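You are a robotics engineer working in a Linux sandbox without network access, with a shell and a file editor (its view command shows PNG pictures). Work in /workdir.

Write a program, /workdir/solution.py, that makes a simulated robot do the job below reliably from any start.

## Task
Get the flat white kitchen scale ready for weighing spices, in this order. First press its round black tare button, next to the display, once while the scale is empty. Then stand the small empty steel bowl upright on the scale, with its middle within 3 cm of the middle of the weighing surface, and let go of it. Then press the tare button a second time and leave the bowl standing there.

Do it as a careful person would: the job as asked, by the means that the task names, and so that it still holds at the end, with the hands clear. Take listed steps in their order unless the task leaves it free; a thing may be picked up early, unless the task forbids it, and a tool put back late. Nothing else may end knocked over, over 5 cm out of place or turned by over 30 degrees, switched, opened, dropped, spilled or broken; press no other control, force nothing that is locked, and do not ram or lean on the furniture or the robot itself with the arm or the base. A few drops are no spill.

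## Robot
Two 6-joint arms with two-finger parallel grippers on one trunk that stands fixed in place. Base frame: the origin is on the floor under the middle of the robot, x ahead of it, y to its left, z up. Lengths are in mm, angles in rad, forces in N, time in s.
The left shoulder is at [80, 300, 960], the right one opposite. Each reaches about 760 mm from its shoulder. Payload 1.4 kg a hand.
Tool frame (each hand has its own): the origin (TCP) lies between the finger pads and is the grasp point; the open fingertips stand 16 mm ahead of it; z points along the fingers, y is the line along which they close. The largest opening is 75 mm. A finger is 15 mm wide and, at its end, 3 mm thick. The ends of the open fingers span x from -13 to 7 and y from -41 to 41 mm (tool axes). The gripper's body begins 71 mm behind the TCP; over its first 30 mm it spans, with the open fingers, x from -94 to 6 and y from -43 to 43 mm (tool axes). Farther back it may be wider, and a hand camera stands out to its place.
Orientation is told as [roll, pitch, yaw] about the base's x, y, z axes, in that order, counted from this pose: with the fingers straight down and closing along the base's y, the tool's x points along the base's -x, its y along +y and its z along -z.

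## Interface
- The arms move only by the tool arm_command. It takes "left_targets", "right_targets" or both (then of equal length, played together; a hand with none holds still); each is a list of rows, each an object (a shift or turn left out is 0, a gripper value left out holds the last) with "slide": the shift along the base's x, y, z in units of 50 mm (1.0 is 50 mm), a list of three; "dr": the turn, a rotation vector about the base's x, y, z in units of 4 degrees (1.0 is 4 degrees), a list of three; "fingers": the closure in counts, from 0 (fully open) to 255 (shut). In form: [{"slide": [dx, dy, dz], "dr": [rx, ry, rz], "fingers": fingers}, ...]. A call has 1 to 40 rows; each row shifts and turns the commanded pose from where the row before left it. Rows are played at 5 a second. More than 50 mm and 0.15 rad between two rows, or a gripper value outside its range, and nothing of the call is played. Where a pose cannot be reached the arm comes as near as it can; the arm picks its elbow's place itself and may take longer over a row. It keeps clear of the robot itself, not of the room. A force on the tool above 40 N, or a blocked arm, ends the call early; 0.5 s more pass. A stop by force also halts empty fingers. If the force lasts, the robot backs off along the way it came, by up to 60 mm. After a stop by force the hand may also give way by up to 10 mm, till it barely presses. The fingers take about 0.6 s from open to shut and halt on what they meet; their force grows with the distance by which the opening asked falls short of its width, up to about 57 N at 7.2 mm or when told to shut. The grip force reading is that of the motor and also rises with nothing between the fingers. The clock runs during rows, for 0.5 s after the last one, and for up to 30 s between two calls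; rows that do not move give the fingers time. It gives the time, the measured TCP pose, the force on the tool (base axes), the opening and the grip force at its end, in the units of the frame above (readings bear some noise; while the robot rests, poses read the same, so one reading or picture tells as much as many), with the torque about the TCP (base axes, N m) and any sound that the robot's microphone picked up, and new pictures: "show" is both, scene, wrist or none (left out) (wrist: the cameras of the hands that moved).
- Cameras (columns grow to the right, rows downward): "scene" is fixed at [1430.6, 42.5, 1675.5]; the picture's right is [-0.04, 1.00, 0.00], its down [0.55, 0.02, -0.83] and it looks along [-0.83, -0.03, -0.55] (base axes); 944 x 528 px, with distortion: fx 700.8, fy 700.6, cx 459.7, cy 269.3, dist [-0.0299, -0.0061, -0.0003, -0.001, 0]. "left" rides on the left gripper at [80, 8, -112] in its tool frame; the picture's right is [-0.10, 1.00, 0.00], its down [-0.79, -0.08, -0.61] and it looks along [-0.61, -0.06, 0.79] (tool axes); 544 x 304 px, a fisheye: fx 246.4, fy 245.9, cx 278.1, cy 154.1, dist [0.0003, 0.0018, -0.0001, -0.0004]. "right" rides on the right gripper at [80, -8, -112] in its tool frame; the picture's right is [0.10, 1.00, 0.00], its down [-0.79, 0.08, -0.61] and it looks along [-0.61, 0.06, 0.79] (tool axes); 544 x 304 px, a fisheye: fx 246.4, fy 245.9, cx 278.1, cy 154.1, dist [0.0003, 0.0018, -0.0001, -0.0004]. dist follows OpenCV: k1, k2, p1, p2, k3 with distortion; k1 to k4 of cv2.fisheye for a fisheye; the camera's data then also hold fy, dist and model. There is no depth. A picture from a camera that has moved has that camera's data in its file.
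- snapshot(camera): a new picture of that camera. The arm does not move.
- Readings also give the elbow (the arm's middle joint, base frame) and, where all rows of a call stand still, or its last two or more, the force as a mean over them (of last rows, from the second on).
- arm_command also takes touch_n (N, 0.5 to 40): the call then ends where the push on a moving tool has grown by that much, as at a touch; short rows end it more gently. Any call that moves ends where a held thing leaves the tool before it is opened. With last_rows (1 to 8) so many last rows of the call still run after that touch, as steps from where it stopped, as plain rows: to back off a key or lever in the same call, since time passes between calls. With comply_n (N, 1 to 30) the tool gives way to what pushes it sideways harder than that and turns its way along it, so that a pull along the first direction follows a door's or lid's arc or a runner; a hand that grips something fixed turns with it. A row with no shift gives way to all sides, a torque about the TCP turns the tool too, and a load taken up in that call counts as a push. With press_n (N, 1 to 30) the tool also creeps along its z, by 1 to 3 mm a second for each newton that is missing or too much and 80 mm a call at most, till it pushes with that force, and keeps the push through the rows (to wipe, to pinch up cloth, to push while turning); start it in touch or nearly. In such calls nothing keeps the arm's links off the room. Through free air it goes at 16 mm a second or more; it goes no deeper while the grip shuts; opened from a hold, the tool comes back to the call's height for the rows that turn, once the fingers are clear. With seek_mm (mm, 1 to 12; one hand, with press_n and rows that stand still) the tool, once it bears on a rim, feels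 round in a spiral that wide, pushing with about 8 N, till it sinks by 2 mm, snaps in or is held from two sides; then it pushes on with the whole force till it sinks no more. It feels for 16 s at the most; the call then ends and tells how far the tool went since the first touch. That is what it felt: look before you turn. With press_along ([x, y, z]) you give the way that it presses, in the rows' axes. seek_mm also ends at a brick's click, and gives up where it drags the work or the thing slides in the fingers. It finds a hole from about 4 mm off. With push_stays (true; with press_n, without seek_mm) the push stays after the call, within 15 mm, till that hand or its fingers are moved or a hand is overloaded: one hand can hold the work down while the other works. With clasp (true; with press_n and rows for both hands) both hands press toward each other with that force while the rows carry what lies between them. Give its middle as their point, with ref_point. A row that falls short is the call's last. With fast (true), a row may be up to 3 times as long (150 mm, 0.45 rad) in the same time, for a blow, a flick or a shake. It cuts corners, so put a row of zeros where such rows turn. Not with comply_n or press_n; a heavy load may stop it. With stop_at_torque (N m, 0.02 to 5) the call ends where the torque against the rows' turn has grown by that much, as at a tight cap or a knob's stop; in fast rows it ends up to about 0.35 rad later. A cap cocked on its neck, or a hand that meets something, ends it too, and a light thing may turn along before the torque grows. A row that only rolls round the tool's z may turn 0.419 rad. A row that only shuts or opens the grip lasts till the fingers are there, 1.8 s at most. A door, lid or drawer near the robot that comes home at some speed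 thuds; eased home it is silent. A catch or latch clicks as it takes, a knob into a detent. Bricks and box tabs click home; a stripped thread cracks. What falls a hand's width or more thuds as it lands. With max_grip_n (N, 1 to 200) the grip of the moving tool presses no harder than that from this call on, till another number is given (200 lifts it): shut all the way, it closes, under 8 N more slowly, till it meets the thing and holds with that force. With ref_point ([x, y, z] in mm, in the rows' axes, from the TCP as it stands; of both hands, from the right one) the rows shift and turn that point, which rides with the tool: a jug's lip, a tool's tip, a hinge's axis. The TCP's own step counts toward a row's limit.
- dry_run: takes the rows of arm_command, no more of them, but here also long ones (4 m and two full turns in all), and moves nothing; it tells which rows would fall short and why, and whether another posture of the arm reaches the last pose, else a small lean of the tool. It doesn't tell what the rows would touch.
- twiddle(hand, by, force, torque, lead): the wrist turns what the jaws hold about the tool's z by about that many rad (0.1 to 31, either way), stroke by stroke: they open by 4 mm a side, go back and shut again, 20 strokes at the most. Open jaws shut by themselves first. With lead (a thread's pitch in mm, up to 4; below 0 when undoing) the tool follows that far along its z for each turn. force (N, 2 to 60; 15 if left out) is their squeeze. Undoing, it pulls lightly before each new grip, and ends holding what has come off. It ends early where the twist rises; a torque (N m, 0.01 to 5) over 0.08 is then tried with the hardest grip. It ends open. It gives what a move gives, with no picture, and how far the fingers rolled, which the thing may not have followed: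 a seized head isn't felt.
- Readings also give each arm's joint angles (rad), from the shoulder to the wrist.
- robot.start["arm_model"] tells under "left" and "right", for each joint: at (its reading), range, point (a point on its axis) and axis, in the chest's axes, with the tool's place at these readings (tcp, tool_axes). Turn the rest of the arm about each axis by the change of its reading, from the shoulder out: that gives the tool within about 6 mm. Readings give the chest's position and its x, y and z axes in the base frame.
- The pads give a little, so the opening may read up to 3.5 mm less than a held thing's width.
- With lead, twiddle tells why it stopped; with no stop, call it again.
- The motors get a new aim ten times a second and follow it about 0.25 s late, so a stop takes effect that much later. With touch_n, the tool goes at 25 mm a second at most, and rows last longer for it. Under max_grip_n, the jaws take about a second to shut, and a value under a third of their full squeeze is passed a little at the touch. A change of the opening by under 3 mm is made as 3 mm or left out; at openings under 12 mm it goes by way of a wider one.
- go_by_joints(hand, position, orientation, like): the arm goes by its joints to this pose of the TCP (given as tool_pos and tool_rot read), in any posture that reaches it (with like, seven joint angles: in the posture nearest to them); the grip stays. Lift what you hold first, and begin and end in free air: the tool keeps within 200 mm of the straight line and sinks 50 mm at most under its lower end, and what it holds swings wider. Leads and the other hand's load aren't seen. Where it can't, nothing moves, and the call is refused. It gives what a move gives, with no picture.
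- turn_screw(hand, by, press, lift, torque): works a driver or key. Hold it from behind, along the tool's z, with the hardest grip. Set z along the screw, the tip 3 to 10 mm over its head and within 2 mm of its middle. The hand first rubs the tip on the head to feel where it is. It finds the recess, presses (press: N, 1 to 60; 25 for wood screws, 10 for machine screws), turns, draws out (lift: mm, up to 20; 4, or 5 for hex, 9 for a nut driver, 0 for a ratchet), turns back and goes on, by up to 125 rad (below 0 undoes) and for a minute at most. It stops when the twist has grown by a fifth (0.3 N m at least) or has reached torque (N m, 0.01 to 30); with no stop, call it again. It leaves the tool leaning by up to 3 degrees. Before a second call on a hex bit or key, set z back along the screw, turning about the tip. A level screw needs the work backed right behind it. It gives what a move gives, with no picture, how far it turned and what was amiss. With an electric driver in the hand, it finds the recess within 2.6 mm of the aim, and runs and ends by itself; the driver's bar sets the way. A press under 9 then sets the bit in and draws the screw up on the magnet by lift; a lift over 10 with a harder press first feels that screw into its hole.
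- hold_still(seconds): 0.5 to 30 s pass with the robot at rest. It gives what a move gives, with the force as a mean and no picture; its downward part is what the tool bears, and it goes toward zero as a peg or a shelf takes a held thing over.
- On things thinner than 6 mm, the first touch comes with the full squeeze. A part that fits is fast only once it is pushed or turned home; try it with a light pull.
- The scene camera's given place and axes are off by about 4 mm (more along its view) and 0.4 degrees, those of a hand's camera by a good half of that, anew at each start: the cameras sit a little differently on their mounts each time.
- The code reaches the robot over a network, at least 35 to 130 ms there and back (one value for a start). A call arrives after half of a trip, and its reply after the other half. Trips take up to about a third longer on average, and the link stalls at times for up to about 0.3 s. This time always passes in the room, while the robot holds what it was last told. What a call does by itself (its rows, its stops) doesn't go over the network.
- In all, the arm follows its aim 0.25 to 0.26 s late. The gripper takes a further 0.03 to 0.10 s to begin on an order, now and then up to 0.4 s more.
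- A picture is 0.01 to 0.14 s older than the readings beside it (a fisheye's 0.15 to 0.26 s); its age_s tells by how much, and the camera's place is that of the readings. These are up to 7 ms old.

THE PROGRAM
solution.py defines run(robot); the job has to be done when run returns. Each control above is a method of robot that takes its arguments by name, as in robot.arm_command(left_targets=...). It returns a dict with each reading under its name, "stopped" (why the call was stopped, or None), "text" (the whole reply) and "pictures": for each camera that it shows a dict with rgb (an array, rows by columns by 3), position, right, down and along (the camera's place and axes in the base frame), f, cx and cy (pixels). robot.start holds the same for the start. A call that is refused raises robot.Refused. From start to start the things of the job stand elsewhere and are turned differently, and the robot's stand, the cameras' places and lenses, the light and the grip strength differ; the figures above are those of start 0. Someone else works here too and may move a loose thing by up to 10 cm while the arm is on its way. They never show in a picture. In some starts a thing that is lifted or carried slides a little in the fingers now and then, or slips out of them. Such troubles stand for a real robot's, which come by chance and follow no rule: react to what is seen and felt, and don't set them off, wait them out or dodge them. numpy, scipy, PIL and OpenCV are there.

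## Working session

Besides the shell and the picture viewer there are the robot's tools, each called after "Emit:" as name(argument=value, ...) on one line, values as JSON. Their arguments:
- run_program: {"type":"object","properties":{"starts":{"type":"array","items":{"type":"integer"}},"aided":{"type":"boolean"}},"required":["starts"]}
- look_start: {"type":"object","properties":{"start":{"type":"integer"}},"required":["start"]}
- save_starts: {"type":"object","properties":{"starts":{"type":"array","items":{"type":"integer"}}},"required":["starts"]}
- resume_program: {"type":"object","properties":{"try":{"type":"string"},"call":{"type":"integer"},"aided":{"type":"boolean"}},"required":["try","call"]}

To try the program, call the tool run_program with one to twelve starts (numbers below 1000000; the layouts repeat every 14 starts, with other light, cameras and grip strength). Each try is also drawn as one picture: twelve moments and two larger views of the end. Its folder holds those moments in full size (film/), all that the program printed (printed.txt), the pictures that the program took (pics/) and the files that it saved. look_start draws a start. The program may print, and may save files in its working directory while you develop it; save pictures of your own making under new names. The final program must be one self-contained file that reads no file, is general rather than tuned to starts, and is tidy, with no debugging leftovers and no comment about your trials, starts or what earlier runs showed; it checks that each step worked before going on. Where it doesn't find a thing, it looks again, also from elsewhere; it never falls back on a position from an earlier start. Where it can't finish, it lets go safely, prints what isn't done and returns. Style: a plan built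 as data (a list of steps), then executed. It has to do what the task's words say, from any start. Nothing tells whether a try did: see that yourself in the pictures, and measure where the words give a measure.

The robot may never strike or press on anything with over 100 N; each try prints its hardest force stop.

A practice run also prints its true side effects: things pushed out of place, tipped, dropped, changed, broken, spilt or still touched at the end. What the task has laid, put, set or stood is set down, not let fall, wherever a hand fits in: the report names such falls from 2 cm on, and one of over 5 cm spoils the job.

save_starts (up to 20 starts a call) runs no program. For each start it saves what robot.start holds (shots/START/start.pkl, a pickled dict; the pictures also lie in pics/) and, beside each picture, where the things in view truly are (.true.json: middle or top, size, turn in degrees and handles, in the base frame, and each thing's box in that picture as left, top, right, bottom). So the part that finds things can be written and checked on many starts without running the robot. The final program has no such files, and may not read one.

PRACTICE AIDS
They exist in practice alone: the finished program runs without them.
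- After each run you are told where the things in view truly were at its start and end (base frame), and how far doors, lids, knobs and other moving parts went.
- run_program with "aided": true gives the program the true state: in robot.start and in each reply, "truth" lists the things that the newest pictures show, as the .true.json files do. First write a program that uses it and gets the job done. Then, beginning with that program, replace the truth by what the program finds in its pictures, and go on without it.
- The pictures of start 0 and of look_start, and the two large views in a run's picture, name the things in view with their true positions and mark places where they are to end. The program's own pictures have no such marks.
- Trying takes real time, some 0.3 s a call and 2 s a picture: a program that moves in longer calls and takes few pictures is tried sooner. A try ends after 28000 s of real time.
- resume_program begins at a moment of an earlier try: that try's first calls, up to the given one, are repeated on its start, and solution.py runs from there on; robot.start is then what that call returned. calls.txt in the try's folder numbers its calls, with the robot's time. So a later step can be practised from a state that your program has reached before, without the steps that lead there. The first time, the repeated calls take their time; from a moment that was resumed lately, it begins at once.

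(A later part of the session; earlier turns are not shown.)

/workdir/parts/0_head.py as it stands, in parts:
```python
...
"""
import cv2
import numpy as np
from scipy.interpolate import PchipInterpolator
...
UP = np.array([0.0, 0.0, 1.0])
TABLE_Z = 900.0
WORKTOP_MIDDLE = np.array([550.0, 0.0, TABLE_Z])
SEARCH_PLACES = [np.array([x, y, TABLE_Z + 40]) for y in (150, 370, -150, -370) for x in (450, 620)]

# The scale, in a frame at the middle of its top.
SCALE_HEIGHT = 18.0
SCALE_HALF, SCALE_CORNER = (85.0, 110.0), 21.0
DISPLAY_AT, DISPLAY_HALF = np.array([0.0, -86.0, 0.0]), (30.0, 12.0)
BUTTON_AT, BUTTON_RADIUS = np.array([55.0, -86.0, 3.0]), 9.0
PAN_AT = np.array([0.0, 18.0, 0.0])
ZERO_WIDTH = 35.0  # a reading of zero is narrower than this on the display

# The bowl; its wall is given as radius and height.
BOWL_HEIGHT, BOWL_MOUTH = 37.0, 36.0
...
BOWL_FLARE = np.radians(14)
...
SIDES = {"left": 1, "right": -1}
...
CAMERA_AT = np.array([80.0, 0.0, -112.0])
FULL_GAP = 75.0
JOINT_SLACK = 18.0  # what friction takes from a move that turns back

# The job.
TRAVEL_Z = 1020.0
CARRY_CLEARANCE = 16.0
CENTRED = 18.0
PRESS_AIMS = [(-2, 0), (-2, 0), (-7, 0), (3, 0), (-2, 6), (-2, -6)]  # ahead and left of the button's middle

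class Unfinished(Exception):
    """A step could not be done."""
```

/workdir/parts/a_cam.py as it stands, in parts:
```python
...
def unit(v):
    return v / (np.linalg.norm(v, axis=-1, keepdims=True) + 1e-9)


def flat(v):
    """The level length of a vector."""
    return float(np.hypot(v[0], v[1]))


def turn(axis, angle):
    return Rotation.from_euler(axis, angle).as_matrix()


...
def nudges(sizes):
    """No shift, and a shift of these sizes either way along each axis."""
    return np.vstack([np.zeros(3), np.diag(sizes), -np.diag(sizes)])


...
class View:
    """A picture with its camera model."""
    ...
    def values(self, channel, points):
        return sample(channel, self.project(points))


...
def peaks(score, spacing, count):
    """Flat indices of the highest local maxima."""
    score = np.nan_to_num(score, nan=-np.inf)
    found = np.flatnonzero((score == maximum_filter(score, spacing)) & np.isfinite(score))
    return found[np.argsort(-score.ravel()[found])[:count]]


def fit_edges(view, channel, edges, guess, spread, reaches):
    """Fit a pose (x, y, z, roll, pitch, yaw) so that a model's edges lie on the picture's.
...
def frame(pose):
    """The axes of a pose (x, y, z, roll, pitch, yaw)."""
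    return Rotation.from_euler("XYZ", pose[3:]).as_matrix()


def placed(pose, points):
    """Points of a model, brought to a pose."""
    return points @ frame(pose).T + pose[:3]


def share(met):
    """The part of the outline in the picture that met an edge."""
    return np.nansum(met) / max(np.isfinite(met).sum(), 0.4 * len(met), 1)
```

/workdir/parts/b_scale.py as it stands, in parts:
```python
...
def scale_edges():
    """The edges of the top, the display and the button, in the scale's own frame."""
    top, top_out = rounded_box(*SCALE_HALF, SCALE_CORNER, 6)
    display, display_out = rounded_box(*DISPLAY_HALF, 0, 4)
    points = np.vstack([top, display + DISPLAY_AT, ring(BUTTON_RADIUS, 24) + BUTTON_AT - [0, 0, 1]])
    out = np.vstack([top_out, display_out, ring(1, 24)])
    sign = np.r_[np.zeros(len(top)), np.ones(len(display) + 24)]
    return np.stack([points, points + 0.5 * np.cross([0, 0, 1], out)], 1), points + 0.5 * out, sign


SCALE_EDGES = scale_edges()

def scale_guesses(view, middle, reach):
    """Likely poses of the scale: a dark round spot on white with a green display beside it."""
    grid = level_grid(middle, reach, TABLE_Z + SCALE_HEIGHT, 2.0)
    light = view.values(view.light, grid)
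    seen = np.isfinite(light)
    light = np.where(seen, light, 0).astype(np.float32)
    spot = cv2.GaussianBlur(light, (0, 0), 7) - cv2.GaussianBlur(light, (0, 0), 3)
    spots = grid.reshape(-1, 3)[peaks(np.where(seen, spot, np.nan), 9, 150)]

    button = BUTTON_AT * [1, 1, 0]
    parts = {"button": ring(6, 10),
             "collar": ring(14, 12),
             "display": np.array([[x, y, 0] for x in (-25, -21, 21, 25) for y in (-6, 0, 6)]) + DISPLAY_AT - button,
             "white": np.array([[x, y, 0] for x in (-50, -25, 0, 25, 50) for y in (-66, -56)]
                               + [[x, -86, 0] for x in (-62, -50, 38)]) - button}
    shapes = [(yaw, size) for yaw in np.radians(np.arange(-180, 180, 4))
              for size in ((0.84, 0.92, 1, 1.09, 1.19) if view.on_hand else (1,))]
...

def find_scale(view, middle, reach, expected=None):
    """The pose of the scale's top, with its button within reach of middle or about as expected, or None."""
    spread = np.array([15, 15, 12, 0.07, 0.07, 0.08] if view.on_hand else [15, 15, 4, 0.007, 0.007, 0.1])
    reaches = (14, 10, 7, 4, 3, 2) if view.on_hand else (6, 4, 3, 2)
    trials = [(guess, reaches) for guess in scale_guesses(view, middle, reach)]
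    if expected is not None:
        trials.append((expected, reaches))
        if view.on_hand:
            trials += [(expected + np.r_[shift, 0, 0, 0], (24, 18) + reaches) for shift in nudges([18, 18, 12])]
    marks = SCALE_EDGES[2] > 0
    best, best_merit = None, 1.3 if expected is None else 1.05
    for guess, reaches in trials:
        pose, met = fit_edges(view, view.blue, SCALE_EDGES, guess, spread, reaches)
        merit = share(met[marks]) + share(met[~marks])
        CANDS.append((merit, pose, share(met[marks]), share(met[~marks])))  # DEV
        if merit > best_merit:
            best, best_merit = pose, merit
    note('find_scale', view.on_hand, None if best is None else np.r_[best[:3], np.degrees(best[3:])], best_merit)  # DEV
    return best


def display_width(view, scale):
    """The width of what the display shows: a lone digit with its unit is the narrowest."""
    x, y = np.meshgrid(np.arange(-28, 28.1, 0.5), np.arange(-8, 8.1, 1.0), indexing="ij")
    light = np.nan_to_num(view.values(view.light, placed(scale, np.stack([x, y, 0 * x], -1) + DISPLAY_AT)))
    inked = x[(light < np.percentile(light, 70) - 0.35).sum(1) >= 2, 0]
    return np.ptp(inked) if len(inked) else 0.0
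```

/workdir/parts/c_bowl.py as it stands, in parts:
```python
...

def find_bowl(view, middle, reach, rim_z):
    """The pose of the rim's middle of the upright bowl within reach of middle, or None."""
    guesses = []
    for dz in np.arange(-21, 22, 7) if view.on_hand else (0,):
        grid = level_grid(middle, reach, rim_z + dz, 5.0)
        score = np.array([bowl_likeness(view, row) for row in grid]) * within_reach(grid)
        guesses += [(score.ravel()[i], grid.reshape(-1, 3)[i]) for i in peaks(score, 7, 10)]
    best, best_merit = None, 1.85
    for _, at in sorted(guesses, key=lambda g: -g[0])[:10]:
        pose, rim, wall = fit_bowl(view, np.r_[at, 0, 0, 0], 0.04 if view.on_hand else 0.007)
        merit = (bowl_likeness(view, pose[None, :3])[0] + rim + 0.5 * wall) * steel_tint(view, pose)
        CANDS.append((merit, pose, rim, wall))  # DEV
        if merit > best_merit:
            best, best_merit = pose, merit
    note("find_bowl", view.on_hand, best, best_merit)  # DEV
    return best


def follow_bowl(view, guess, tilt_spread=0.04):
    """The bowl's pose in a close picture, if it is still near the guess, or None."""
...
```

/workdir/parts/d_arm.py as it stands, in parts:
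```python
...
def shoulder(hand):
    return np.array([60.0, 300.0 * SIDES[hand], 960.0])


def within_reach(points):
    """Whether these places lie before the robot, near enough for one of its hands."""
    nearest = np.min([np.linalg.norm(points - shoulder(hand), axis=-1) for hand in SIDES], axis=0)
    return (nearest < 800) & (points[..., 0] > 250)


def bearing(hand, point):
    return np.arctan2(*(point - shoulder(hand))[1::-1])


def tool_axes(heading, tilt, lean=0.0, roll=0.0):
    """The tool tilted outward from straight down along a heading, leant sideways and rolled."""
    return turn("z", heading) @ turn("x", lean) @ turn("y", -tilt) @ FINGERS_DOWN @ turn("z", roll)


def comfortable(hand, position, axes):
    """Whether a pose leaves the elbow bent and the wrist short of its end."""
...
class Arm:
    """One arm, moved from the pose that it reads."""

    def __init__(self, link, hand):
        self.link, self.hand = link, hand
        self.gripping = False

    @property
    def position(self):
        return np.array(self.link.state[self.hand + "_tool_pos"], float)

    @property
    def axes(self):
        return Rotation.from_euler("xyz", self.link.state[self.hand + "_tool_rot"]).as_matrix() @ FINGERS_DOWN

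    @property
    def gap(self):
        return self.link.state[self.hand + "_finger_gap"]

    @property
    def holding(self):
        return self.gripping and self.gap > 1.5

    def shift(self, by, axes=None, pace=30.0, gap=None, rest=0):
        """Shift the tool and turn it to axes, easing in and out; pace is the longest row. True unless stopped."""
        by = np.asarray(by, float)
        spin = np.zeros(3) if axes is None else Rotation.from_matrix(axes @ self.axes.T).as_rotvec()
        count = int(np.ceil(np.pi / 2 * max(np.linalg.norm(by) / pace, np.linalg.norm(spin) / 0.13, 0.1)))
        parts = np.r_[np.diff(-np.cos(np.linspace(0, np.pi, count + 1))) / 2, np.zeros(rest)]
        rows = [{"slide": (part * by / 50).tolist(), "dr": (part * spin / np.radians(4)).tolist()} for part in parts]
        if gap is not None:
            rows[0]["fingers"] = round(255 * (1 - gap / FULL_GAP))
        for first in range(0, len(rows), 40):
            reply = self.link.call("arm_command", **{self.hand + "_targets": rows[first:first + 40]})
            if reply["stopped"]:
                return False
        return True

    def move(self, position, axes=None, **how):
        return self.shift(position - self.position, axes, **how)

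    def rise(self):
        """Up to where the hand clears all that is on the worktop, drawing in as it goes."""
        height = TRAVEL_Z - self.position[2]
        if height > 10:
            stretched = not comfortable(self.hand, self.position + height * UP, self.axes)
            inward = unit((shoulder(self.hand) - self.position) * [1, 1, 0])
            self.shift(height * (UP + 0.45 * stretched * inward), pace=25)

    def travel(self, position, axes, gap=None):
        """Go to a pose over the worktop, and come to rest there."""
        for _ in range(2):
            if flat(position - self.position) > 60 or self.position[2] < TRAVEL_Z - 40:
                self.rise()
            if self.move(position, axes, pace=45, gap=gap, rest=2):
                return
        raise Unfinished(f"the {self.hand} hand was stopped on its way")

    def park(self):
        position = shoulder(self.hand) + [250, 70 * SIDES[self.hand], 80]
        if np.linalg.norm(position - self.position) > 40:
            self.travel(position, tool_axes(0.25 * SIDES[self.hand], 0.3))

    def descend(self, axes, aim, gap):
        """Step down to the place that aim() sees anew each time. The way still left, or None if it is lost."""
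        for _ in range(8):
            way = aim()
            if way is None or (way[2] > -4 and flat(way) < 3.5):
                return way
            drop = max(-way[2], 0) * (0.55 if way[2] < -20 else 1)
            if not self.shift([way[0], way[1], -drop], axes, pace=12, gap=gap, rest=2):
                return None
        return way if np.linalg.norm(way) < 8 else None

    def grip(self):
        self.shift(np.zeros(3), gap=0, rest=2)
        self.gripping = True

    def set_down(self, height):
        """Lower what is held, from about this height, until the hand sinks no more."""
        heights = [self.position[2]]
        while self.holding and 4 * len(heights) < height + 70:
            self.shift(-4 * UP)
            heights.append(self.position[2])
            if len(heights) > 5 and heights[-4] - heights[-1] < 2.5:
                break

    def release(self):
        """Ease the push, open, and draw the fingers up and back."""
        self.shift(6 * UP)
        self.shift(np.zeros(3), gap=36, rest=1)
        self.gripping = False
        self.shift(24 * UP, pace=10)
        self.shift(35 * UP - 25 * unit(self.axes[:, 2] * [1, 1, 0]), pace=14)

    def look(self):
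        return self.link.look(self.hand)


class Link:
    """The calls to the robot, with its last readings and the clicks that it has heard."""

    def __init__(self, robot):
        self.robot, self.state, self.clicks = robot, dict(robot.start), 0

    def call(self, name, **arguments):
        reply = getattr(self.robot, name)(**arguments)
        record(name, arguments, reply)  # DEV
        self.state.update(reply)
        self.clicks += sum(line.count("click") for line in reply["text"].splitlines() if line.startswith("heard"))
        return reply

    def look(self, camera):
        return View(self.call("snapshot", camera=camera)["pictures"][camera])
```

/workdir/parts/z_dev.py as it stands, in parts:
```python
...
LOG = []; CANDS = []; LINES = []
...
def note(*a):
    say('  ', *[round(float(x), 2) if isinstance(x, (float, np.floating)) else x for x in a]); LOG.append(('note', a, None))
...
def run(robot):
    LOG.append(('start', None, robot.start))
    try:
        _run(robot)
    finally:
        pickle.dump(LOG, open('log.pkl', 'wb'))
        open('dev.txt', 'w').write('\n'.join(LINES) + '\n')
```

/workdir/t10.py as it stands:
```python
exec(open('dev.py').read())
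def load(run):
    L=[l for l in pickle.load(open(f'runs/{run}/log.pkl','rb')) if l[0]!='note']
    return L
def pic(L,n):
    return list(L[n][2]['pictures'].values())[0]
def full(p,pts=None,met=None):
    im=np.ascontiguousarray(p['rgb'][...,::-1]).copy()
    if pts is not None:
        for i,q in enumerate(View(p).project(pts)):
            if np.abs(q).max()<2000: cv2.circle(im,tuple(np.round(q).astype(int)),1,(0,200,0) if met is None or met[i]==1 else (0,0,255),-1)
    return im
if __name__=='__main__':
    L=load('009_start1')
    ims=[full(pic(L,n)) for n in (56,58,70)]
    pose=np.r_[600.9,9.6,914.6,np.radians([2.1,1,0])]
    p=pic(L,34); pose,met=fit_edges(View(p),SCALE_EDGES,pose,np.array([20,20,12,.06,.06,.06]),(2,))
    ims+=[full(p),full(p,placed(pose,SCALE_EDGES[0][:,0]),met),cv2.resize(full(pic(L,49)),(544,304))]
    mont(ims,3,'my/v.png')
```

```bash
cd /workdir; python3 - <<'EOF'
p='parts/b_scale.py'
s=open(p).read()
i=s.index('def find_scale')
s=s[:i]+'''def find_scale(view, middle, reach, expected=None):
    """The pose of the scale's top, with its button within reach of middle or about as expected, or None."""
    spread = np.array([15, 15, 12, 0.07, 0.07, 0.08] if view.on_hand else [15, 15, 4, 0.007, 0.007, 0.1])
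    reaches = (14, 10, 7, 4, 3, 2) if view.on_hand else (6, 4, 3, 2)
    trials = [(guess, reaches) for guess in scale_guesses(view, middle, reach)]
    if expected is not None:
        trials += [(expected + np.r_[shift, 0, 0, 0], (24, 18) + reaches) for shift in nudges([18, 18, 12])]
    best, best_merit = None, 1.3 if expected is None else 0.95
    for guess, reaches in trials:
        pose, met = fit_edges(view, view.blue, SCALE_EDGES, guess, spread, reaches)
        top, display, button = (share(met[SCALE_PARTS == part]) for part in range(3))
        merit = top + 0.4 * display + 0.6 * button
        CANDS.append((merit, pose, top, display, button))  # DEV
        if merit > best_merit:
            best, best_merit = pose, merit
        if merit > 1.6:
            break
    note('find_scale', view.on_hand, None if best is None else np.r_[best[:3], np.degrees(best[3:])], best_merit)  # DEV
    return best


def read_display(view, scale):
    """Whether the display shows "zero" or a "load", by the width of its digits and unit; None if unclear."""
    x, y = np.meshgrid(np.arange(-28, 28.1, 0.5), np.arange(-8, 8.1, 1.0), indexing="ij")
    light = np.nan_to_num(view.values(view.light, placed(scale, np.stack([x, y, 0 * x], -1) + DISPLAY_AT)))
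    inked = x[(light < np.percentile(light, 70) - 0.35).sum(1) >= 2, 0]
    width = np.ptp(inked) if len(inked) else 0
    note("display", width)  # DEV
    return "zero" if 24 < width < 33 else "load" if 37 < width < 54 else None


'''
s=s.replace('''    """The edges of the top, the display and the button, in the scale's own frame."""''','''    """The edges of the top (part 0), the display (1) and the button (2), in the scale's own frame."""''')
s=s.replace('''    sign = np.r_[np.zeros(len(top)), np.ones(len(display) + 24)]
    return np.stack([points, points + 0.5 * np.cross([0, 0, 1], out)], 1), points + 0.5 * out, sign


SCALE_EDGES = scale_edges()''','''    parts = np.repeat([0, 1, 2], [len(top), len(display), 24])
    return (np.stack([points, points + 0.5 * np.cross(UP, out)], 1), points + 0.5 * out, np.sign(parts)), parts


SCALE_EDGES, SCALE_PARTS = scale_edges()''')
s=s.replace('''    seen = np.isfinite(light)
    light = np.where(seen, light, 0).astype(np.float32)
    spot = cv2.GaussianBlur(light, (0, 0), 7) - cv2.GaussianBlur(light, (0, 0), 3)
    spots = grid.reshape(-1, 3)[peaks(np.where(seen, spot, np.nan), 9, 150)]
''','''    usable = np.isfinite(light) & within_reach(grid)
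    light = np.nan_to_num(light).astype(np.float32)
    spot = cv2.GaussianBlur(light, (0, 0), 7) - cv2.GaussianBlur(light, (0, 0), 3)
    spots = grid.reshape(-1, 3)[peaks(np.where(usable, spot, np.nan), 9, 150)]
    if not len(spots):
        return []
''')
open(p,'w').write(s)

p='parts/c_bowl.py'
s=open(p).read()
s=s.replace('''def find_bowl(view, middle, reach, rim_z):
    """The pose of the rim's middle of the upright bowl within reach of middle, or None."""''','''def find_bowl(view, middle, reach):
    """The pose of the upright bowl's rim, about level with middle and within reach of it, or None."""''')
s=s.replace("rim_z + dz","middle[2] + dz")
open(p,'w').write(s)

p='parts/0_head.py'
s=open(p).read()
s=s.replace('''WORKTOP_MIDDLE = np.array([550.0, 0.0, TABLE_Z])
SEARCH_PLACES = [np.array([x, y, TABLE_Z + 40]) for y in (150, 370, -150, -370) for x in (450, 620)]
''','')
s=s.replace('''ZERO_WIDTH = 35.0  # a reading of zero is narrower than this on the display
''','')
s=s.replace('''# The job.
''','''# The job.
WORKTOP_MIDDLE = np.array([550.0, 0.0, TABLE_Z + BOWL_HEIGHT])
SEARCH_PLACES = [WORKTOP_MIDDLE + [x, y, 0] for y in (120, 330, -120, -330) for x in (-100, 70)]
''')
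s=s.replace("PRESS_AIMS = [(-2, 0), (-2, 0), (-7, 0), (3, 0), (-2, 6), (-2, -6)]","PRESS_AIMS = [(-1, 0), (-1, 0), (-6, 0), (4, 0), (-1, 6), (-1, -6)]")
open(p,'w').write(s)

p='parts/d_arm.py'
s=open(p).read()
i=s.index('    @property\n    def holding'); j=s.index('class Link')
s=s[:i]+'''    @property
    def holding(self):
        return self.gripping and self.gap > 1.5

    @property
    def ahead(self):
        """The level direction in which the fingers point."""
        return unit(self.axes[:, 2] * [1, 1, 0])

    @property
    def down(self):
        """The way to push straight down: a little inward, as the soft arm yields outward."""
        return -UP - 0.3 * self.ahead

    def play(self, parts, by, spin=np.zeros(3), gap=None):
        """Make a shift and a turn, in rows that each do these parts of them. True unless stopped."""
        rows = [{"slide": (part * by / 50).tolist(), "dr": (part * spin / np.radians(4)).tolist()} for part in parts]
        if gap is not None:
            rows[0]["fingers"] = round(255 * (1 - gap / FULL_GAP))
        return not any(self.link.call("arm_command", **{self.hand + "_targets": rows[first:first + 40]})["stopped"]
                       for first in range(0, len(rows), 40))

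    def shift(self, by, axes=None, pace=30.0, gap=None, rest=0):
        """Shift the tool and turn it to axes, easing in and out; pace is the longest row."""
        spin = np.zeros(3) if axes is None else Rotation.from_matrix(axes @ self.axes.T).as_rotvec()
        count = int(np.ceil(np.pi / 2 * max(np.linalg.norm(by) / pace, np.linalg.norm(spin) / 0.13, 0.1)))
        parts = np.diff(-np.cos(np.linspace(0, np.pi, count + 1))) / 2
        return self.play(np.r_[parts, np.zeros(rest)], np.asarray(by, float), spin, gap)

    def stroke(self, by):
        """Shift the tool at an even speed, so that it pushes through without a rebound."""
        count = int(np.ceil(np.linalg.norm(by) / 7))
        return self.play(np.full(count, 1 / count), by)

    def move(self, position, axes=None, **how):
        return self.shift(position - self.position, axes, **how)

    def rise(self):
        """Up to where the hand clears all that is on the worktop, drawing in where the arm needs it."""
        height = TRAVEL_Z - self.position[2]
        if height > 25:
            strained = not comfortable(self.hand, self.position + height * UP, self.axes)
            inward = unit((shoulder(self.hand) - self.position) * [1, 1, 0])
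            self.shift(height * (UP + 0.45 * strained * inward), pace=25)

    def travel(self, position, axes, gap=None):
        """Go to a pose over the worktop, and come to rest there."""
        for _ in range(2):
            self.rise()
            if self.move(position, axes, pace=45, gap=gap, rest=2):
                return
        raise Unfinished(f"the {self.hand} hand was stopped on its way")

    def park(self):
        """Swing the arm out to its side, where it hides nothing from the scene camera."""
        heading = 1.1 * SIDES[self.hand]
        position = shoulder(self.hand) + turn("z", heading) @ [280, 0, 80]
        if np.linalg.norm(position - self.position) > 40:
            self.travel(position, tool_axes(heading, 0.3))

    def descend(self, axes, aim):
        """Step down along the way that aim() sees anew each time. The way still left, or None if it is lost."""
        for _ in range(8):
            way = aim()
            if way is None or (way[2] > -4 and flat(way) < 3.5):
                return way
            drop = max(-way[2], 0) * (0.55 if way[2] < -20 else 1)
            if not self.shift([way[0], way[1], -drop], axes, pace=12, rest=2):
                return None
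        way = aim()
        return way if way is not None and flat(way) < 7 and way[2] > -7 else None

    def grip(self):
        self.shift(np.zeros(3), gap=0, rest=2)
        self.gripping = True

    def set_down(self):
        """Lower what is held until the hand sinks no more."""
        heights = [self.position[2]]
        while self.holding and len(heights) < 25:
            self.shift(4 * self.down)
            heights.append(self.position[2])
            if len(heights) > 5 and heights[-4] - heights[-1] < 2.5:
                break

    def release(self):
        """Ease the push, open, and draw the fingers up and back."""
        self.shift(-6 * self.down)
        self.shift(np.zeros(3), gap=36, rest=1)
        self.gripping = False
        self.shift(30 * UP, pace=10)
        self.shift(35 * UP - 25 * self.ahead, pace=14)

    def look(self):
        return self.link.look(self.hand)


'''+s[j:]
open(p,'w').write(s)
EOF
cat > parts/e_job.py <<'EOF'
# ---------------------------------------------------------------- poses of the hands

def least_tilt(hand, pose_for, lowest, highest):
    """The smallest tilt within these degrees at which pose_for(tilt) is comfortable, else the largest."""
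    tilts = np.radians(np.arange(lowest, highest + 1))
    return next((tilt for tilt in tilts if comfortable(hand, *pose_for(tilt))), tilts[-1])


def viewing_pose(hand, point):
    """A pose from which the hand's camera looks steeply down on a point, clear of the fingers."""
    heading = bearing(hand, point)

    def pose_for(tilt):
        axes = tool_axes(heading, tilt)
        eye = point + turn("z", heading) @ np.array([-np.tan(tilt + 0.35), 0, 1]) * (215 - 150 * tilt)
        return eye - axes @ CAMERA_AT, axes

    return pose_for(least_tilt(hand, pose_for, 15, 52))


def pressing_axes(hand, scale):
    """The tool's axes for the button, with its body away from the pan, and its lowest point in tool axes."""
    button = placed(scale, BUTTON_AT)
    side = np.sign(np.cross(button - shoulder(hand), placed(scale, PAN_AT) - button)[2]) or 1
    tip = np.array([0, -3 * side, 16])

    def pose_for(tilt):
        axes = tool_axes(bearing(hand, button), tilt, roll=side * np.pi / 2)
        return button + 45 * UP - axes @ tip, axes

    return pose_for(least_tilt(hand, pose_for, 25, 50))[1], tip


def grip_pose(hand, rim, tilt):
    """The tool's pose that pinches the bowl's wall on the hand's own side, leant along its flare."""
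    side = SIDES[hand]
    heading = bearing(hand, rim) + side * 0.2
    return rim + turn("z", heading) @ [-5, 33.5 * side, -7], tool_axes(heading, tilt, lean=-side * BOWL_FLARE)


def grip_tilt(hand, rims):
    """One tilt at which the hand can hold the bowl with its rim at each of these places."""
    return max(least_tilt(hand, lambda tilt: grip_pose(hand, rim + 10 * UP, tilt), 35, 54) for rim in rims)


def nearest_hand(*places):
    """The hand with the shortest reach to these places."""
    return min(SIDES, key=lambda hand: max(flat(place - shoulder(hand)) for place in places))


def carrying_hand(rim, goal):
    """The hand on the bowl's side of the pan if it reaches both, else the nearest."""
    hand = "left" if rim[1] > goal[1] else "right"
    return hand if grip_tilt(hand, [rim, goal]) < np.radians(54) else nearest_hand(rim, goal)


# ---------------------------------------------------------------- the job

class Job:
    """The steps of the job, with where the scale's top and the bowl's rim were last seen."""

    def __init__(self, robot):
        self.link = Link(robot)
        self.arms = {hand: Arm(self.link, hand) for hand in SIDES}
        self.scale = self.bowl = None

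    @property
    def button(self):
        return placed(self.scale, BUTTON_AT)

    @property
    def goal(self):
        """Where the middle of the bowl's rim belongs."""
        return placed(self.scale, RIM_ON_PAN)

    def remember_scale(self, pose):
        self.scale = np.array([pose[0], pose[1], TABLE_Z + SCALE_HEIGHT, 0, 0, pose[5]])

    def remember_bowl(self, rim):
        on_scale = np.all(np.abs((rim - self.scale[:3]) @ frame(self.scale))[:2] < SCALE_HALF)
        self.bowl = np.array([rim[0], rim[1], TABLE_Z + BOWL_HEIGHT + SCALE_HEIGHT * on_scale])

    # Looking.

    def clear_hands(self):
        for arm in self.arms.values():
            arm.park()

    def use(self, hand):
        """That arm, with the other one out of its way."""
        for other in SIDES.keys() - {hand}:
            self.arms[other].park()
        return self.arms[hand]

    def overview(self):
        self.clear_hands()
        return self.link.look("scene")

    def close_up(self, hand, place):
        arm = self.use(hand)
        arm.travel(*viewing_pose(hand, place), gap=0)
        return arm.look()

    def sightings(self, find):
        """The poses that find() makes out in the overview, and then from close by all over the worktop."""
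        for place in 2 * [None, *SEARCH_PLACES]:
            if place is None:
                pose = find(self.overview(), WORKTOP_MIDDLE, 550)
            else:
                pose = find(self.close_up(nearest_hand(place), place), place, 200)
            if pose is not None:
                yield pose

    def locate_scale(self):
        scale = next(self.sightings(find_scale), None)
        if scale is None:
            raise Unfinished("the scale was not found")
        self.remember_scale(scale)

    def locate_bowl(self):
        """The arm that is to carry the bowl, and the middle of the rim as that arm's camera sees it."""
        for sighting in chain([] if self.bowl is None else [self.bowl], self.sightings(find_bowl)):
            self.remember_bowl(sighting[:3])
            for _ in range(3):
                place, hand = self.bowl, carrying_hand(self.bowl, self.goal)
                bowl = find_bowl(self.close_up(hand, place), place, 170)
                if bowl is None:
                    break
                self.remember_bowl(bowl[:3])
                if flat(self.bowl - place) < 45:
                    return self.arms[hand], bowl[:3]
        raise Unfinished("the bowl was not found standing upright")

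    def bowl_offset(self):
        """How far the bowl stands from the middle of the pan; infinite if it is not seen upright on the scale."""
        for look in (self.overview, lambda: self.close_up(nearest_hand(self.goal), self.goal)):
            view = look()
            scale = find_scale(view, self.button, 150, self.scale if view.on_hand else None)
            if scale is None:
                continue
            self.remember_scale(scale)
            bowl = find_bowl(view, placed(scale, RIM_ON_PAN), 60)
            if bowl is not None:
                self.remember_bowl(bowl[:3])
                note("offset", (bowl[:3] - placed(scale, RIM_ON_PAN)) @ frame(scale))  # DEV
                return flat((bowl[:3] - placed(scale, RIM_ON_PAN)) @ frame(scale))
        return np.inf

    # Pressing tare.

    def load_has_changed(self, loaded, shown):
        """Whether the display or the scene camera tells that the bowl is not where it should be for this press."""
        if shown == ("zero" if loaded else "load"):
            return True
        bowl = find_bowl(self.link.look("scene"), self.bowl, 130) if loaded else None
        return bowl is not None and flat(bowl[:3] - self.bowl) > 15

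    def push_button(self, aside, loaded, wary):
        """Steer the shut fingers over the button, push once and draw back. Whether the scale took the press."""
        arm = self.use(nearest_hand(self.button))
        axes, tip = pressing_axes(arm.hand, self.scale)
        heading = turn("z", bearing(arm.hand, self.button))
        arm.travel(self.button + heading @ [-20, 0, 85] - axes @ tip, axes, gap=0)
        clicks, scale, shown = self.link.clicks, self.scale, None

        def aim():
            nonlocal scale, shown
            view = arm.look()
            seen = find_scale(view, placed(scale, BUTTON_AT), 130, scale)
            if seen is None or self.link.clicks > clicks:
                return None
            scale, shown = seen, read_display(view, seen)
            note("aim", placed(scale, BUTTON_AT) + heading @ [*aside, 0] - arm.position - arm.axes @ tip)  # DEV
            return placed(scale, BUTTON_AT) + heading @ [*aside, PRESS_HOVER] - arm.position - arm.axes @ tip

        way, depth = arm.descend(axes, aim), 0
        if way is not None and not (wary and self.load_has_changed(loaded, shown)):
            depth = PRESS_DEPTH
            arm.stroke(way - PRESS_HOVER * UP + depth * arm.down)
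            if self.link.clicks == clicks:
                depth += 12
                arm.stroke(12 * arm.down)
            arm.stroke(-(depth + 10) * arm.down)
        arm.shift(60 * UP, pace=20, rest=2)
        view = arm.look()
        seen = find_scale(view, placed(scale, BUTTON_AT), 130, scale)
        shown_now = None if seen is None else read_display(view, seen)
        note("pressed", self.link.clicks - clicks, shown, shown_now)  # DEV
        if loaded and shown == "load" and shown_now is not None and (depth or self.link.clicks > clicks):
            return shown_now == "zero"
        return self.link.clicks > clicks

    def press_tare(self, loaded):
        """Press tare once, with the bowl on the scale or not. After a miss, look things over and aim anew."""
        for attempt, aside in enumerate(PRESS_AIMS):
            if self.push_button(aside, loaded, wary=attempt < 2):
                return
            self.locate_scale()
            if loaded:
                self.keep_bowl_centred()
            elif self.bowl_offset() < np.inf:
                raise Unfinished("the scale is not empty")
        raise Unfinished("the tare button did not answer")

    # Moving the bowl.

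    def pick_up(self, arm, rim):
        """Steer the fingers over the bowl's wall and pinch it. The rim's middle in tool axes, or None if missed."""
        tilt = grip_tilt(arm.hand, [self.bowl, self.goal])

        def aim():
            nonlocal rim
            bowl = follow_bowl(arm.look(), np.r_[rim, 0, 0, 0])
            if bowl is None:
                return None
            rim = bowl[:3]
            return grip_pose(arm.hand, rim, tilt)[0] - arm.position

        position, axes = grip_pose(arm.hand, rim, tilt)
        arm.move(position + 65 * UP - 25 * arm.ahead, axes, pace=20, gap=42, rest=2)
        if arm.descend(axes, aim) is not None:
            arm.grip()
            if arm.holding:
                return (rim - arm.position) @ arm.axes
            arm.release()
        return None

    def carry(self, arm, held):
        """Lift the bowl just clear of the scale and bring it over the pan in short legs. False if it slips out."""
        start, axes = arm.position + arm.axes @ held, arm.axes
        height = start[2] + self.goal[2] - self.bowl[2] + CARRY_CLEARANCE
        arm.shift((height - start[2] + JOINT_SLACK) * UP, pace=10, rest=2)
        slack = max(height + JOINT_SLACK - (arm.position + arm.axes @ held)[2], 0) / 2
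        for _ in range(10):
            rim = arm.position + arm.axes @ held
            self.remember_bowl(rim)
            if not arm.holding:
                return False
            view = arm.look()
            bowl = follow_bowl(view, np.r_[rim, 0, 0, 0], 0.15)
            if bowl is not None:
                rim, held = bowl[:3], (bowl[:3] - arm.position) @ arm.axes
            if flat(self.goal - rim) < 40:
                self.sight_pan(view)
                if flat(self.goal - rim) < 8:
                    break
            rim = rim + (self.goal - rim) / np.ceil(flat(self.goal - rim) / 120)
            turned = turn("z", bearing(arm.hand, rim) - bearing(arm.hand, start)) @ axes
            arm.move(np.r_[rim[:2], height - slack] - turned @ held, turned, pace=18, rest=2)
            slack = 0
        return arm.holding

    def sight_pan(self, view):
        """Take the scale's place from the carrying hand's picture, else from the scene camera."""
        scale = find_scale(view, self.button, 130, self.scale)
        if scale is None:
            scale = find_scale(self.link.look("scene"), self.button, 150)
        if scale is not None:
            self.remember_scale(scale)

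    def stand_bowl(self):
        """Stand the bowl on the pan, taking it up anew if it is missed, slips out or ends off the middle."""
        for _ in range(8):
            arm, rim = self.locate_bowl()
            held = self.pick_up(arm, rim)
            if held is None:
                continue
            arrived = self.carry(arm, held)
            arm.set_down()
            arm.release()
            if arrived and self.bowl_offset() < CENTRED:
                return
        raise Unfinished("the bowl did not come to stand in the middle of the pan")

    def keep_bowl_centred(self):
        if self.bowl_offset() > CENTRED + 4:
            self.stand_bowl()

    def let_go(self):
        """Set down whatever is still held, and take the hands away."""
        for arm in self.arms.values():
            if arm.gripping:
                arm.set_down()
                arm.release()
        self.clear_hands()


PLAN = [
    ("find the scale", Job.locate_scale, {}),
    ("press tare with the scale empty", Job.press_tare, {"loaded": False}),
    ("stand the bowl in the middle of the pan", Job.stand_bowl, {}),
    ("press tare with the bowl on the scale", Job.press_tare, {"loaded": True}),
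    ("see that the bowl still stands there", Job.keep_bowl_centred, {}),
    ("take the hands away", Job.clear_hands, {}),
]


def run(robot):
    job = Job(robot)
    for number, (_, step, arguments) in enumerate(PLAN):
        note("STEP", PLAN[number][0])  # DEV
        try:
            step(job, **arguments)
        except (Unfinished, robot.Refused) as trouble:
            print(f"Stopped: {trouble}. Not done: {'; '.join(name for name, _, _ in PLAN[number:])}.")
            try:
                job.let_go()
            except (Unfinished, robot.Refused) as trouble:
                print(f"The hands may not be clear: {trouble}.")
            return
    print("Done: the bowl stands on the tared scale.")
EOF
python3 - <<'EOF'
p='/workdir/parts/0_head.py'
s=open(p).read()
s=s.replace('''import cv2
''','''from itertools import chain

import cv2
''')
s=s.replace('''TRAVEL_Z = 1020.0
''','''RIM_ON_PAN = PAN_AT + BOWL_HEIGHT * UP
TRAVEL_Z = 1020.0
PRESS_HOVER, PRESS_DEPTH = 20.0, 18.0  # the push begins this far over the button and is aimed this far under it
''')
open(p,'w').write(s)
p='/workdir/parts/z_dev.py'
s=open(p).read()
s=s.replace("        open('dev.txt'","        print('clicks', sum(l[2]['text'].count('click') for l in LOG if l[0] == 'arm_command'), 'grips', sum(l[0] == 'arm_command' and len(r) == 3 and r[0].get('fingers') == 255 and not any(r[0]['slide']) for l in LOG if l[0] == 'arm_command' for r in l[1].values()), [l[2]['stopped'] for l in LOG if l[0] == 'arm_command' and l[2]['stopped']])\n        open('dev.txt'")
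open(p,'w').write(s)
EOF
./build.sh
cat > t13.py <<'EOF'
from t10 import *
for s in range(80):
    st=pickle.load(open(f'shots/{s}/start.pkl','rb'))
    T=json.load(open(glob.glob(f'shots/{s}/pics/*scene.true.json')[0]))
    T=T if isinstance(T,list) else T['things']
    v=View(st['pictures']['scene']); CANDS.clear()
    sc=find_scale(v,WORKTOP_MIDDLE,550); m=max([c[0] for c in CANDS]+[0])
    CANDS.clear(); b=find_bowl(v,WORKTOP_MIDDLE,550)
    tb=[t for t in T if t['name']=='small steel bowl']
    c=np.array(tb[0]['centre']) if tb else None
    pos=max([k[0] for k in CANDS if c is not None and flat(k[1][:3]-c)<35]+[0]); neg=max([k[0] for k in CANDS if c is None or flat(k[1][:3]-c)>=35]+[0])
    print(f'{s}: {m:.2f} {pos:.2f}/{neg:.2f}',end=' | ')
EOF
python3 t13.py
```

```text
0: 1.69 2.41/1.51 | 1: 1.68 2.75/1.35 | 2: 1.91 2.51/1.43 | 3: 1.70 2.38/1.51 | 4: 1.93 2.55/1.43 | 5: 1.80 2.44/1.28 | 6: 1.82 2.57/1.51 | 7: 1.56 2.45/1.32 | 8: 1.56 2.64/1.50 | 9: 1.83 2.41/1.30 | 10: 1.92 2.58/1.49 | 11: 1.81 2.32/1.46 | 12: 1.92 1.75/1.44 | 13: 1.76 2.53/1.64 | 14: 1.63 2.17/1.35 | 15: 1.71 1.97/1.27 | 16: 1.94 2.33/1.11 | 17: 1.70 2.06/1.50 | 18: 1.64 2.75/1.58 | 19: 1.64 2.08/1.42 | 20: 1.64 2.72/1.62 | 21: 1.68 2.48/1.29 | 22: 1.89 2.58/1.41 | 23: 1.88 2.54/1.27 | 24: 1.73 2.52/1.41 | 25: 1.67 1.95/1.41 | 26: 1.69 2.73/1.41 | 27: 1.76 2.62/1.42 | 28: 1.68 2.53/1.22 | 29: 1.80 2.33/1.37 | 30: 1.77 2.52/1.16 | 31: 1.67 2.36/1.57 | 32: 1.71 2.76/1.70 | 33: 1.51 2.18/1.27 | 34: 1.72 2.77/1.58 | 35: 1.74 2.84/1.61 | 36: 1.70 2.45/1.27 | 37: 1.89 2.26/1.41 | 38: 1.71 2.63/1.46 | 39: 1.83 2.50/1.53 | 40: 1.78 2.78/1.54 | 41: 1.73 2.83/1.40 | 42: 1.75 2.42/1.24 | 43: 1.72 2.73/1.53 | 44: 1.82 2.31/1.45 | 45: 1.89 1.81/1.19 | 46: 1.74 2.81/1.56 | 47: 1.87 2.68/1.40 | 48: 1.72 2.66/1.55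 | 49: 1.64 1.98/1.30 | 50: 1.78 2.29/0.80 | 51: 1.86 2.52/1.40 | 52: 1.69 2.54/1.49 | 53: 1.77 2.60/1.55 | 54: 1.53 2.59/1.74 | 55: 1.82 2.17/1.20 | 56: 1.84 2.70/1.46 | 57: 1.69 2.45/1.35 | 58: 1.73 2.54/1.30 | 59: 1.83 2.12/1.27 | 60: 1.81 2.76/1.51 | 61: 1.96 2.47/1.25 | 62: 1.76 2.64/1.49 | 63: 1.67 2.68/1.43 | 64: 1.74 2.40/1.38 | 65: 1.54 2.43/1.44 | 66: 1.88 2.39/1.39 | 67: 1.70 2.02/1.42 | 68: 1.82 2.47/1.35 | 69: 1.90 2.31/1.30 | 70: 1.50 2.71/1.53 | 71: 1.73 2.36/1.44 | 72: 1.54 2.68/1.68 | 73: 1.84 2.23/1.45 | 74: 1.65 2.76/1.55 | 75: 1.90 2.66/1.58 | 76: 1.68 2.61/1.50 | 77: 1.66 2.65/1.23 | 78: 1.55 2.61/1.69 | 79: 1.68 2.29/1.33 | 
```

Emit:
run_program(starts=[35,8,3,44,21,6,7,9], aided=true)

```text
start 35: the program ran to its end; ended at 109 s after 68 calls; force stops 0; side effects: none; picture: runs/012_start35/film.png
truly, at the start (base frame, mm): kitchen scale tare button middle [655.0, -176.0, 919.0], slid to -0.0 (shut 0.0, open 2.0); small steel bowl middle [534.0, 253.0, 918.0], turned -1.0 degrees; kitchen scale pan top [600.0, -72.0, 918.0], turned 0.0 degrees; kitchen scale middle [600.0, -90.0, 909.0], turned 0.0 degrees; spoon middle [665.0, 150.0, 909.0], turned 86.0 degrees; small dough ball middle [698.0, 379.0, 914.0]
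truly, at the end (base frame, mm): kitchen scale tare button middle [655.0, -176.0, 919.0], slid to -0.0 (shut 0.0, open 2.0); small steel bowl middle [594.0, -72.0, 936.0], turned -29.0 degrees; kitchen scale pan top [600.0, -72.0, 918.0], turned 0.0 degrees
truly, parts that move: kitchen scale tare button slides from 0 (shut) to 2 (open) mm: -0 at the start, -0 to 2 on the way, -0 at the end; dial turns from 0 (shut) to 355 (open) degrees: 0 at the start, 0 to 0 on the way, 0 at the end
Done: the bowl stands on the tared scale.
clicks 2 grips 1 []

start 8: the program ran to its end; ended at 92 s after 58 calls; force stops 0; side effects: none; picture: runs/012_start8/film.png
truly, at the start (base frame, mm): kitchen scale tare button middle [605.0, -176.0, 919.0], slid to -0.0 (shut 0.0, open 2.0); small steel bowl middle [414.0, 81.0, 918.0], turned -16.0 degrees; kitchen scale pan top [550.0, -72.0, 918.0], turned 0.0 degrees; spoon middle [615.0, 150.0, 909.0], turned 86.0 degrees; small dough ball middle [648.0, 379.0, 914.0]; pastry brush middle [705.0, 170.0, 906.0], turned 94.0 degrees
truly, at the end (base frame, mm): kitchen scale tare button middle [605.0, -176.0, 919.0], slid to -0.0 (shut 0.0, open 2.0); small steel bowl middle [553.0, -77.0, 936.0], turned -35.0 degrees; kitchen scale pan top [550.0, -72.0, 918.0], turned 0.0 degrees
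truly, parts that move: kitchen scale tare button slides from 0 (shut) to 2 (open) mm: -0 at the start, -0 to 2 on the way, -0 at the end
Done: the bowl stands on the tared scale.
clicks 2 grips 1 []

start 3: the program ran to its end; ended at 104 s after 66 calls; force stops 0; side effects: none; picture: runs/012_start3/film.png
truly, at the start (base frame, mm): kitchen scale tare button middle [655.0, -76.0, 919.0], slid to -0.0 (shut 0.0, open 2.0); small steel bowl middle [412.0, 208.0, 918.0], turned -94.0 degrees; kitchen scale pan top [600.0, 28.0, 918.0], turned 0.0 degrees; spoon middle [665.0, 250.0, 909.0], turned 86.0 degrees; kitchen scale middle [600.0, 10.0, 909.0], turned 0.0 degrees; small dough ball middle [698.0, 479.0, 914.0]
truly, at the end (base frame, mm): kitchen scale tare button middle [655.0, -76.0, 919.0], slid to -0.0 (shut 0.0, open 2.0); small steel bowl middle [595.0, 26.0, 936.0], turned -103.0 degrees; kitchen scale pan top [600.0, 28.0, 918.0], turned 0.0 degrees
truly, parts that move: kitchen scale tare button slides from 0 (shut) to 2 (open) mm: -0 at the start, -0 to 1.9 on the way, -0 at the end
Done: the bowl stands on the tared scale.
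clicks 2 grips 1 []

start 44: the program ran to its end; ended at 110 s after 70 calls; force stops 0; side effects: none; picture: runs/012_start44/film.png
truly, at the start (base frame, mm): kitchen scale tare button middle [655.0, -126.0, 919.0], slid to -0.0 (shut 0.0, open 2.0); small steel bowl middle [495.0, 159.0, 918.0], turned 126.0 degrees; kitchen scale pan top [600.0, -22.0, 918.0], turned 0.0 degrees; spoon middle [665.0, 200.0, 909.0], turned 86.0 degrees; kitchen scale middle [600.0, -40.0, 909.0], turned 0.0 degrees; small dough ball middle [698.0, 429.0, 914.0]
truly, at the end (base frame, mm): kitchen scale tare button middle [656.0, -126.0, 919.0], slid to -0.0 (shut 0.0, open 2.0); small steel bowl middle [597.0, -25.0, 936.0], turned 104.0 degrees; kitchen scale pan top [600.0, -23.0, 918.0], turned 1.0 degrees
truly, parts that move: kitchen scale tare button slides from 0 (shut) to 2 (open) mm: -0 at the start, -0 to 1.3 on the way, -0 at the end; dial turns from 0 (shut) to 355 (open) degrees: 0 at the start, 0 to 0 on the way, 0 at the end
Done: the bowl stands on the tared scale.
clicks 2 grips 1 []

start 21: the program ran to its end; ended at 108 s after 65 calls; force stops 0; side effects: none; picture: runs/012_start21/film.png
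truly, at the start (base frame, mm): kitchen scale tare button middle [655.0, -176.0, 919.0], slid to -0.0 (shut 0.0, open 2.0); small steel bowl middle [534.0, 253.0, 918.0], turned -1.0 degrees; kitchen scale pan top [600.0, -72.0, 918.0], turned 0.0 degrees; kitchen scale middle [600.0, -90.0, 909.0], turned 0.0 degrees; spoon middle [665.0, 150.0, 909.0], turned 86.0 degrees; small dough ball middle [698.0, 379.0, 914.0]
truly, at the end (base frame, mm): kitchen scale tare button middle [655.0, -176.0, 919.0], slid to -0.0 (shut 0.0, open 2.0); small steel bowl middle [594.0, -64.0, 936.0], turned -39.0 degrees; kitchen scale pan top [600.0, -72.0, 918.0], turned 0.0 degrees
truly, parts that move: kitchen scale tare button slides from 0 (shut) to 2 (open) mm: -0 at the start, -0 to 2 on the way, -0 at the end; dial turns from 0 (shut) to 355 (open) degrees: 0 at the start, 0 to 0 on the way, 0 at the end
Done: the bowl stands on the tared scale.
clicks 2 grips 1 []

start 6: the program ran to its end; ended at 114 s after 73 calls; force stops 0; side effects: none; picture: runs/012_start6/film.png
truly, at the start (base frame, mm): kitchen scale tare button middle [655.0, -126.0, 919.0], slid to -0.0 (shut 0.0, open 2.0); small steel bowl middle [530.0, 319.0, 918.0], turned 85.0 degrees; kitchen scale pan top [600.0, -22.0, 918.0], turned 0.0 degrees; spoon middle [665.0, 200.0, 909.0], turned 86.0 degrees; kitchen scale middle [600.0, -40.0, 909.0], turned 0.0 degrees; small dough ball middle [698.0, 429.0, 914.0]; pastry brush middle [755.0, 220.0, 906.0], turned 94.0 degrees
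truly, at the end (base frame, mm): kitchen scale tare button middle [655.0, -126.0, 919.0], slid to -0.0 (shut 0.0, open 2.0); small steel bowl middle [603.0, -9.0, 936.0], turned 51.0 degrees; kitchen scale pan top [600.0, -22.0, 918.0], turned 0.0 degrees
truly, parts that move: kitchen scale tare button slides from 0 (shut) to 2 (open) mm: -0 at the start, -0 to 1.7 on the way, -0 at the end; dial turns from 0 (shut) to 355 (open) degrees: 0 at the start, 0 to 0 on the way, 0 at the end
Done: the bowl stands on the tared scale.
clicks 2 grips 1 []

start 7: the program ran to its end; ended at 110 s after 64 calls; force stops 0; side effects: none; picture: runs/012_start7/film.png
truly, at the start (base frame, mm): kitchen scale tare button middle [655.0, -176.0, 919.0], slid to -0.0 (shut 0.0, open 2.0); small steel bowl middle [534.0, 253.0, 918.0], turned -1.0 degrees; kitchen scale pan top [600.0, -72.0, 918.0], turned 0.0 degrees; kitchen scale middle [600.0, -90.0, 909.0], turned 0.0 degrees; spoon middle [665.0, 150.0, 909.0], turned 86.0 degrees; small dough ball middle [698.0, 379.0, 914.0]
truly, at the end (base frame, mm): kitchen scale tare button middle [655.0, -176.0, 919.0], slid to -0.0 (shut 0.0, open 2.0); small steel bowl middle [593.0, -70.0, 936.0], turned -33.0 degrees; kitchen scale pan top [600.0, -72.0, 918.0], turned 0.0 degrees
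truly, parts that move: kitchen scale tare button slides from 0 (shut) to 2 (open) mm: -0 at the start, -0 to 2 on the way, -0 at the end; dial turns from 0 (shut) to 355 (open) degrees: 0 at the start, 0 to 0 on the way, 0 at the end
Done: the bowl stands on the tared scale.
clicks 2 grips 1 []

start 9: the program ran to its end; ended at 104 s after 63 calls; force stops 0; side effects: none; picture: runs/012_start9/film.png
truly, at the start (base frame, mm): kitchen scale tare button middle [655.0, -126.0, 919.0], slid to -0.0 (shut 0.0, open 2.0); small steel bowl middle [547.0, 211.0, 918.0], turned 34.0 degrees; kitchen scale pan top [600.0, -22.0, 918.0], turned 0.0 degrees; spoon middle [665.0, 200.0, 909.0], turned 86.0 degrees; kitchen scale middle [600.0, -40.0, 909.0], turned 0.0 degrees; small dough ball middle [698.0, 429.0, 914.0]
truly, at the end (base frame, mm): kitchen scale tare button middle [655.0, -126.0, 919.0], slid to -0.0 (shut 0.0, open 2.0); small steel bowl middle [599.0, -18.0, 936.0], turned 24.0 degrees; kitchen scale pan top [600.0, -22.0, 918.0], turned 0.0 degrees
truly, parts that move: kitchen scale tare button slides from 0 (shut) to 2 (open) mm: -0 at the start, -0 to 2 on the way, -0 at the end; dial turns from 0 (shut) to 355 (open) degrees: 0 at the start, 0 to 0 on the way, 0 at the end
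Done: the bowl stands on the tared scale.
clicks 2 grips 1 []
```

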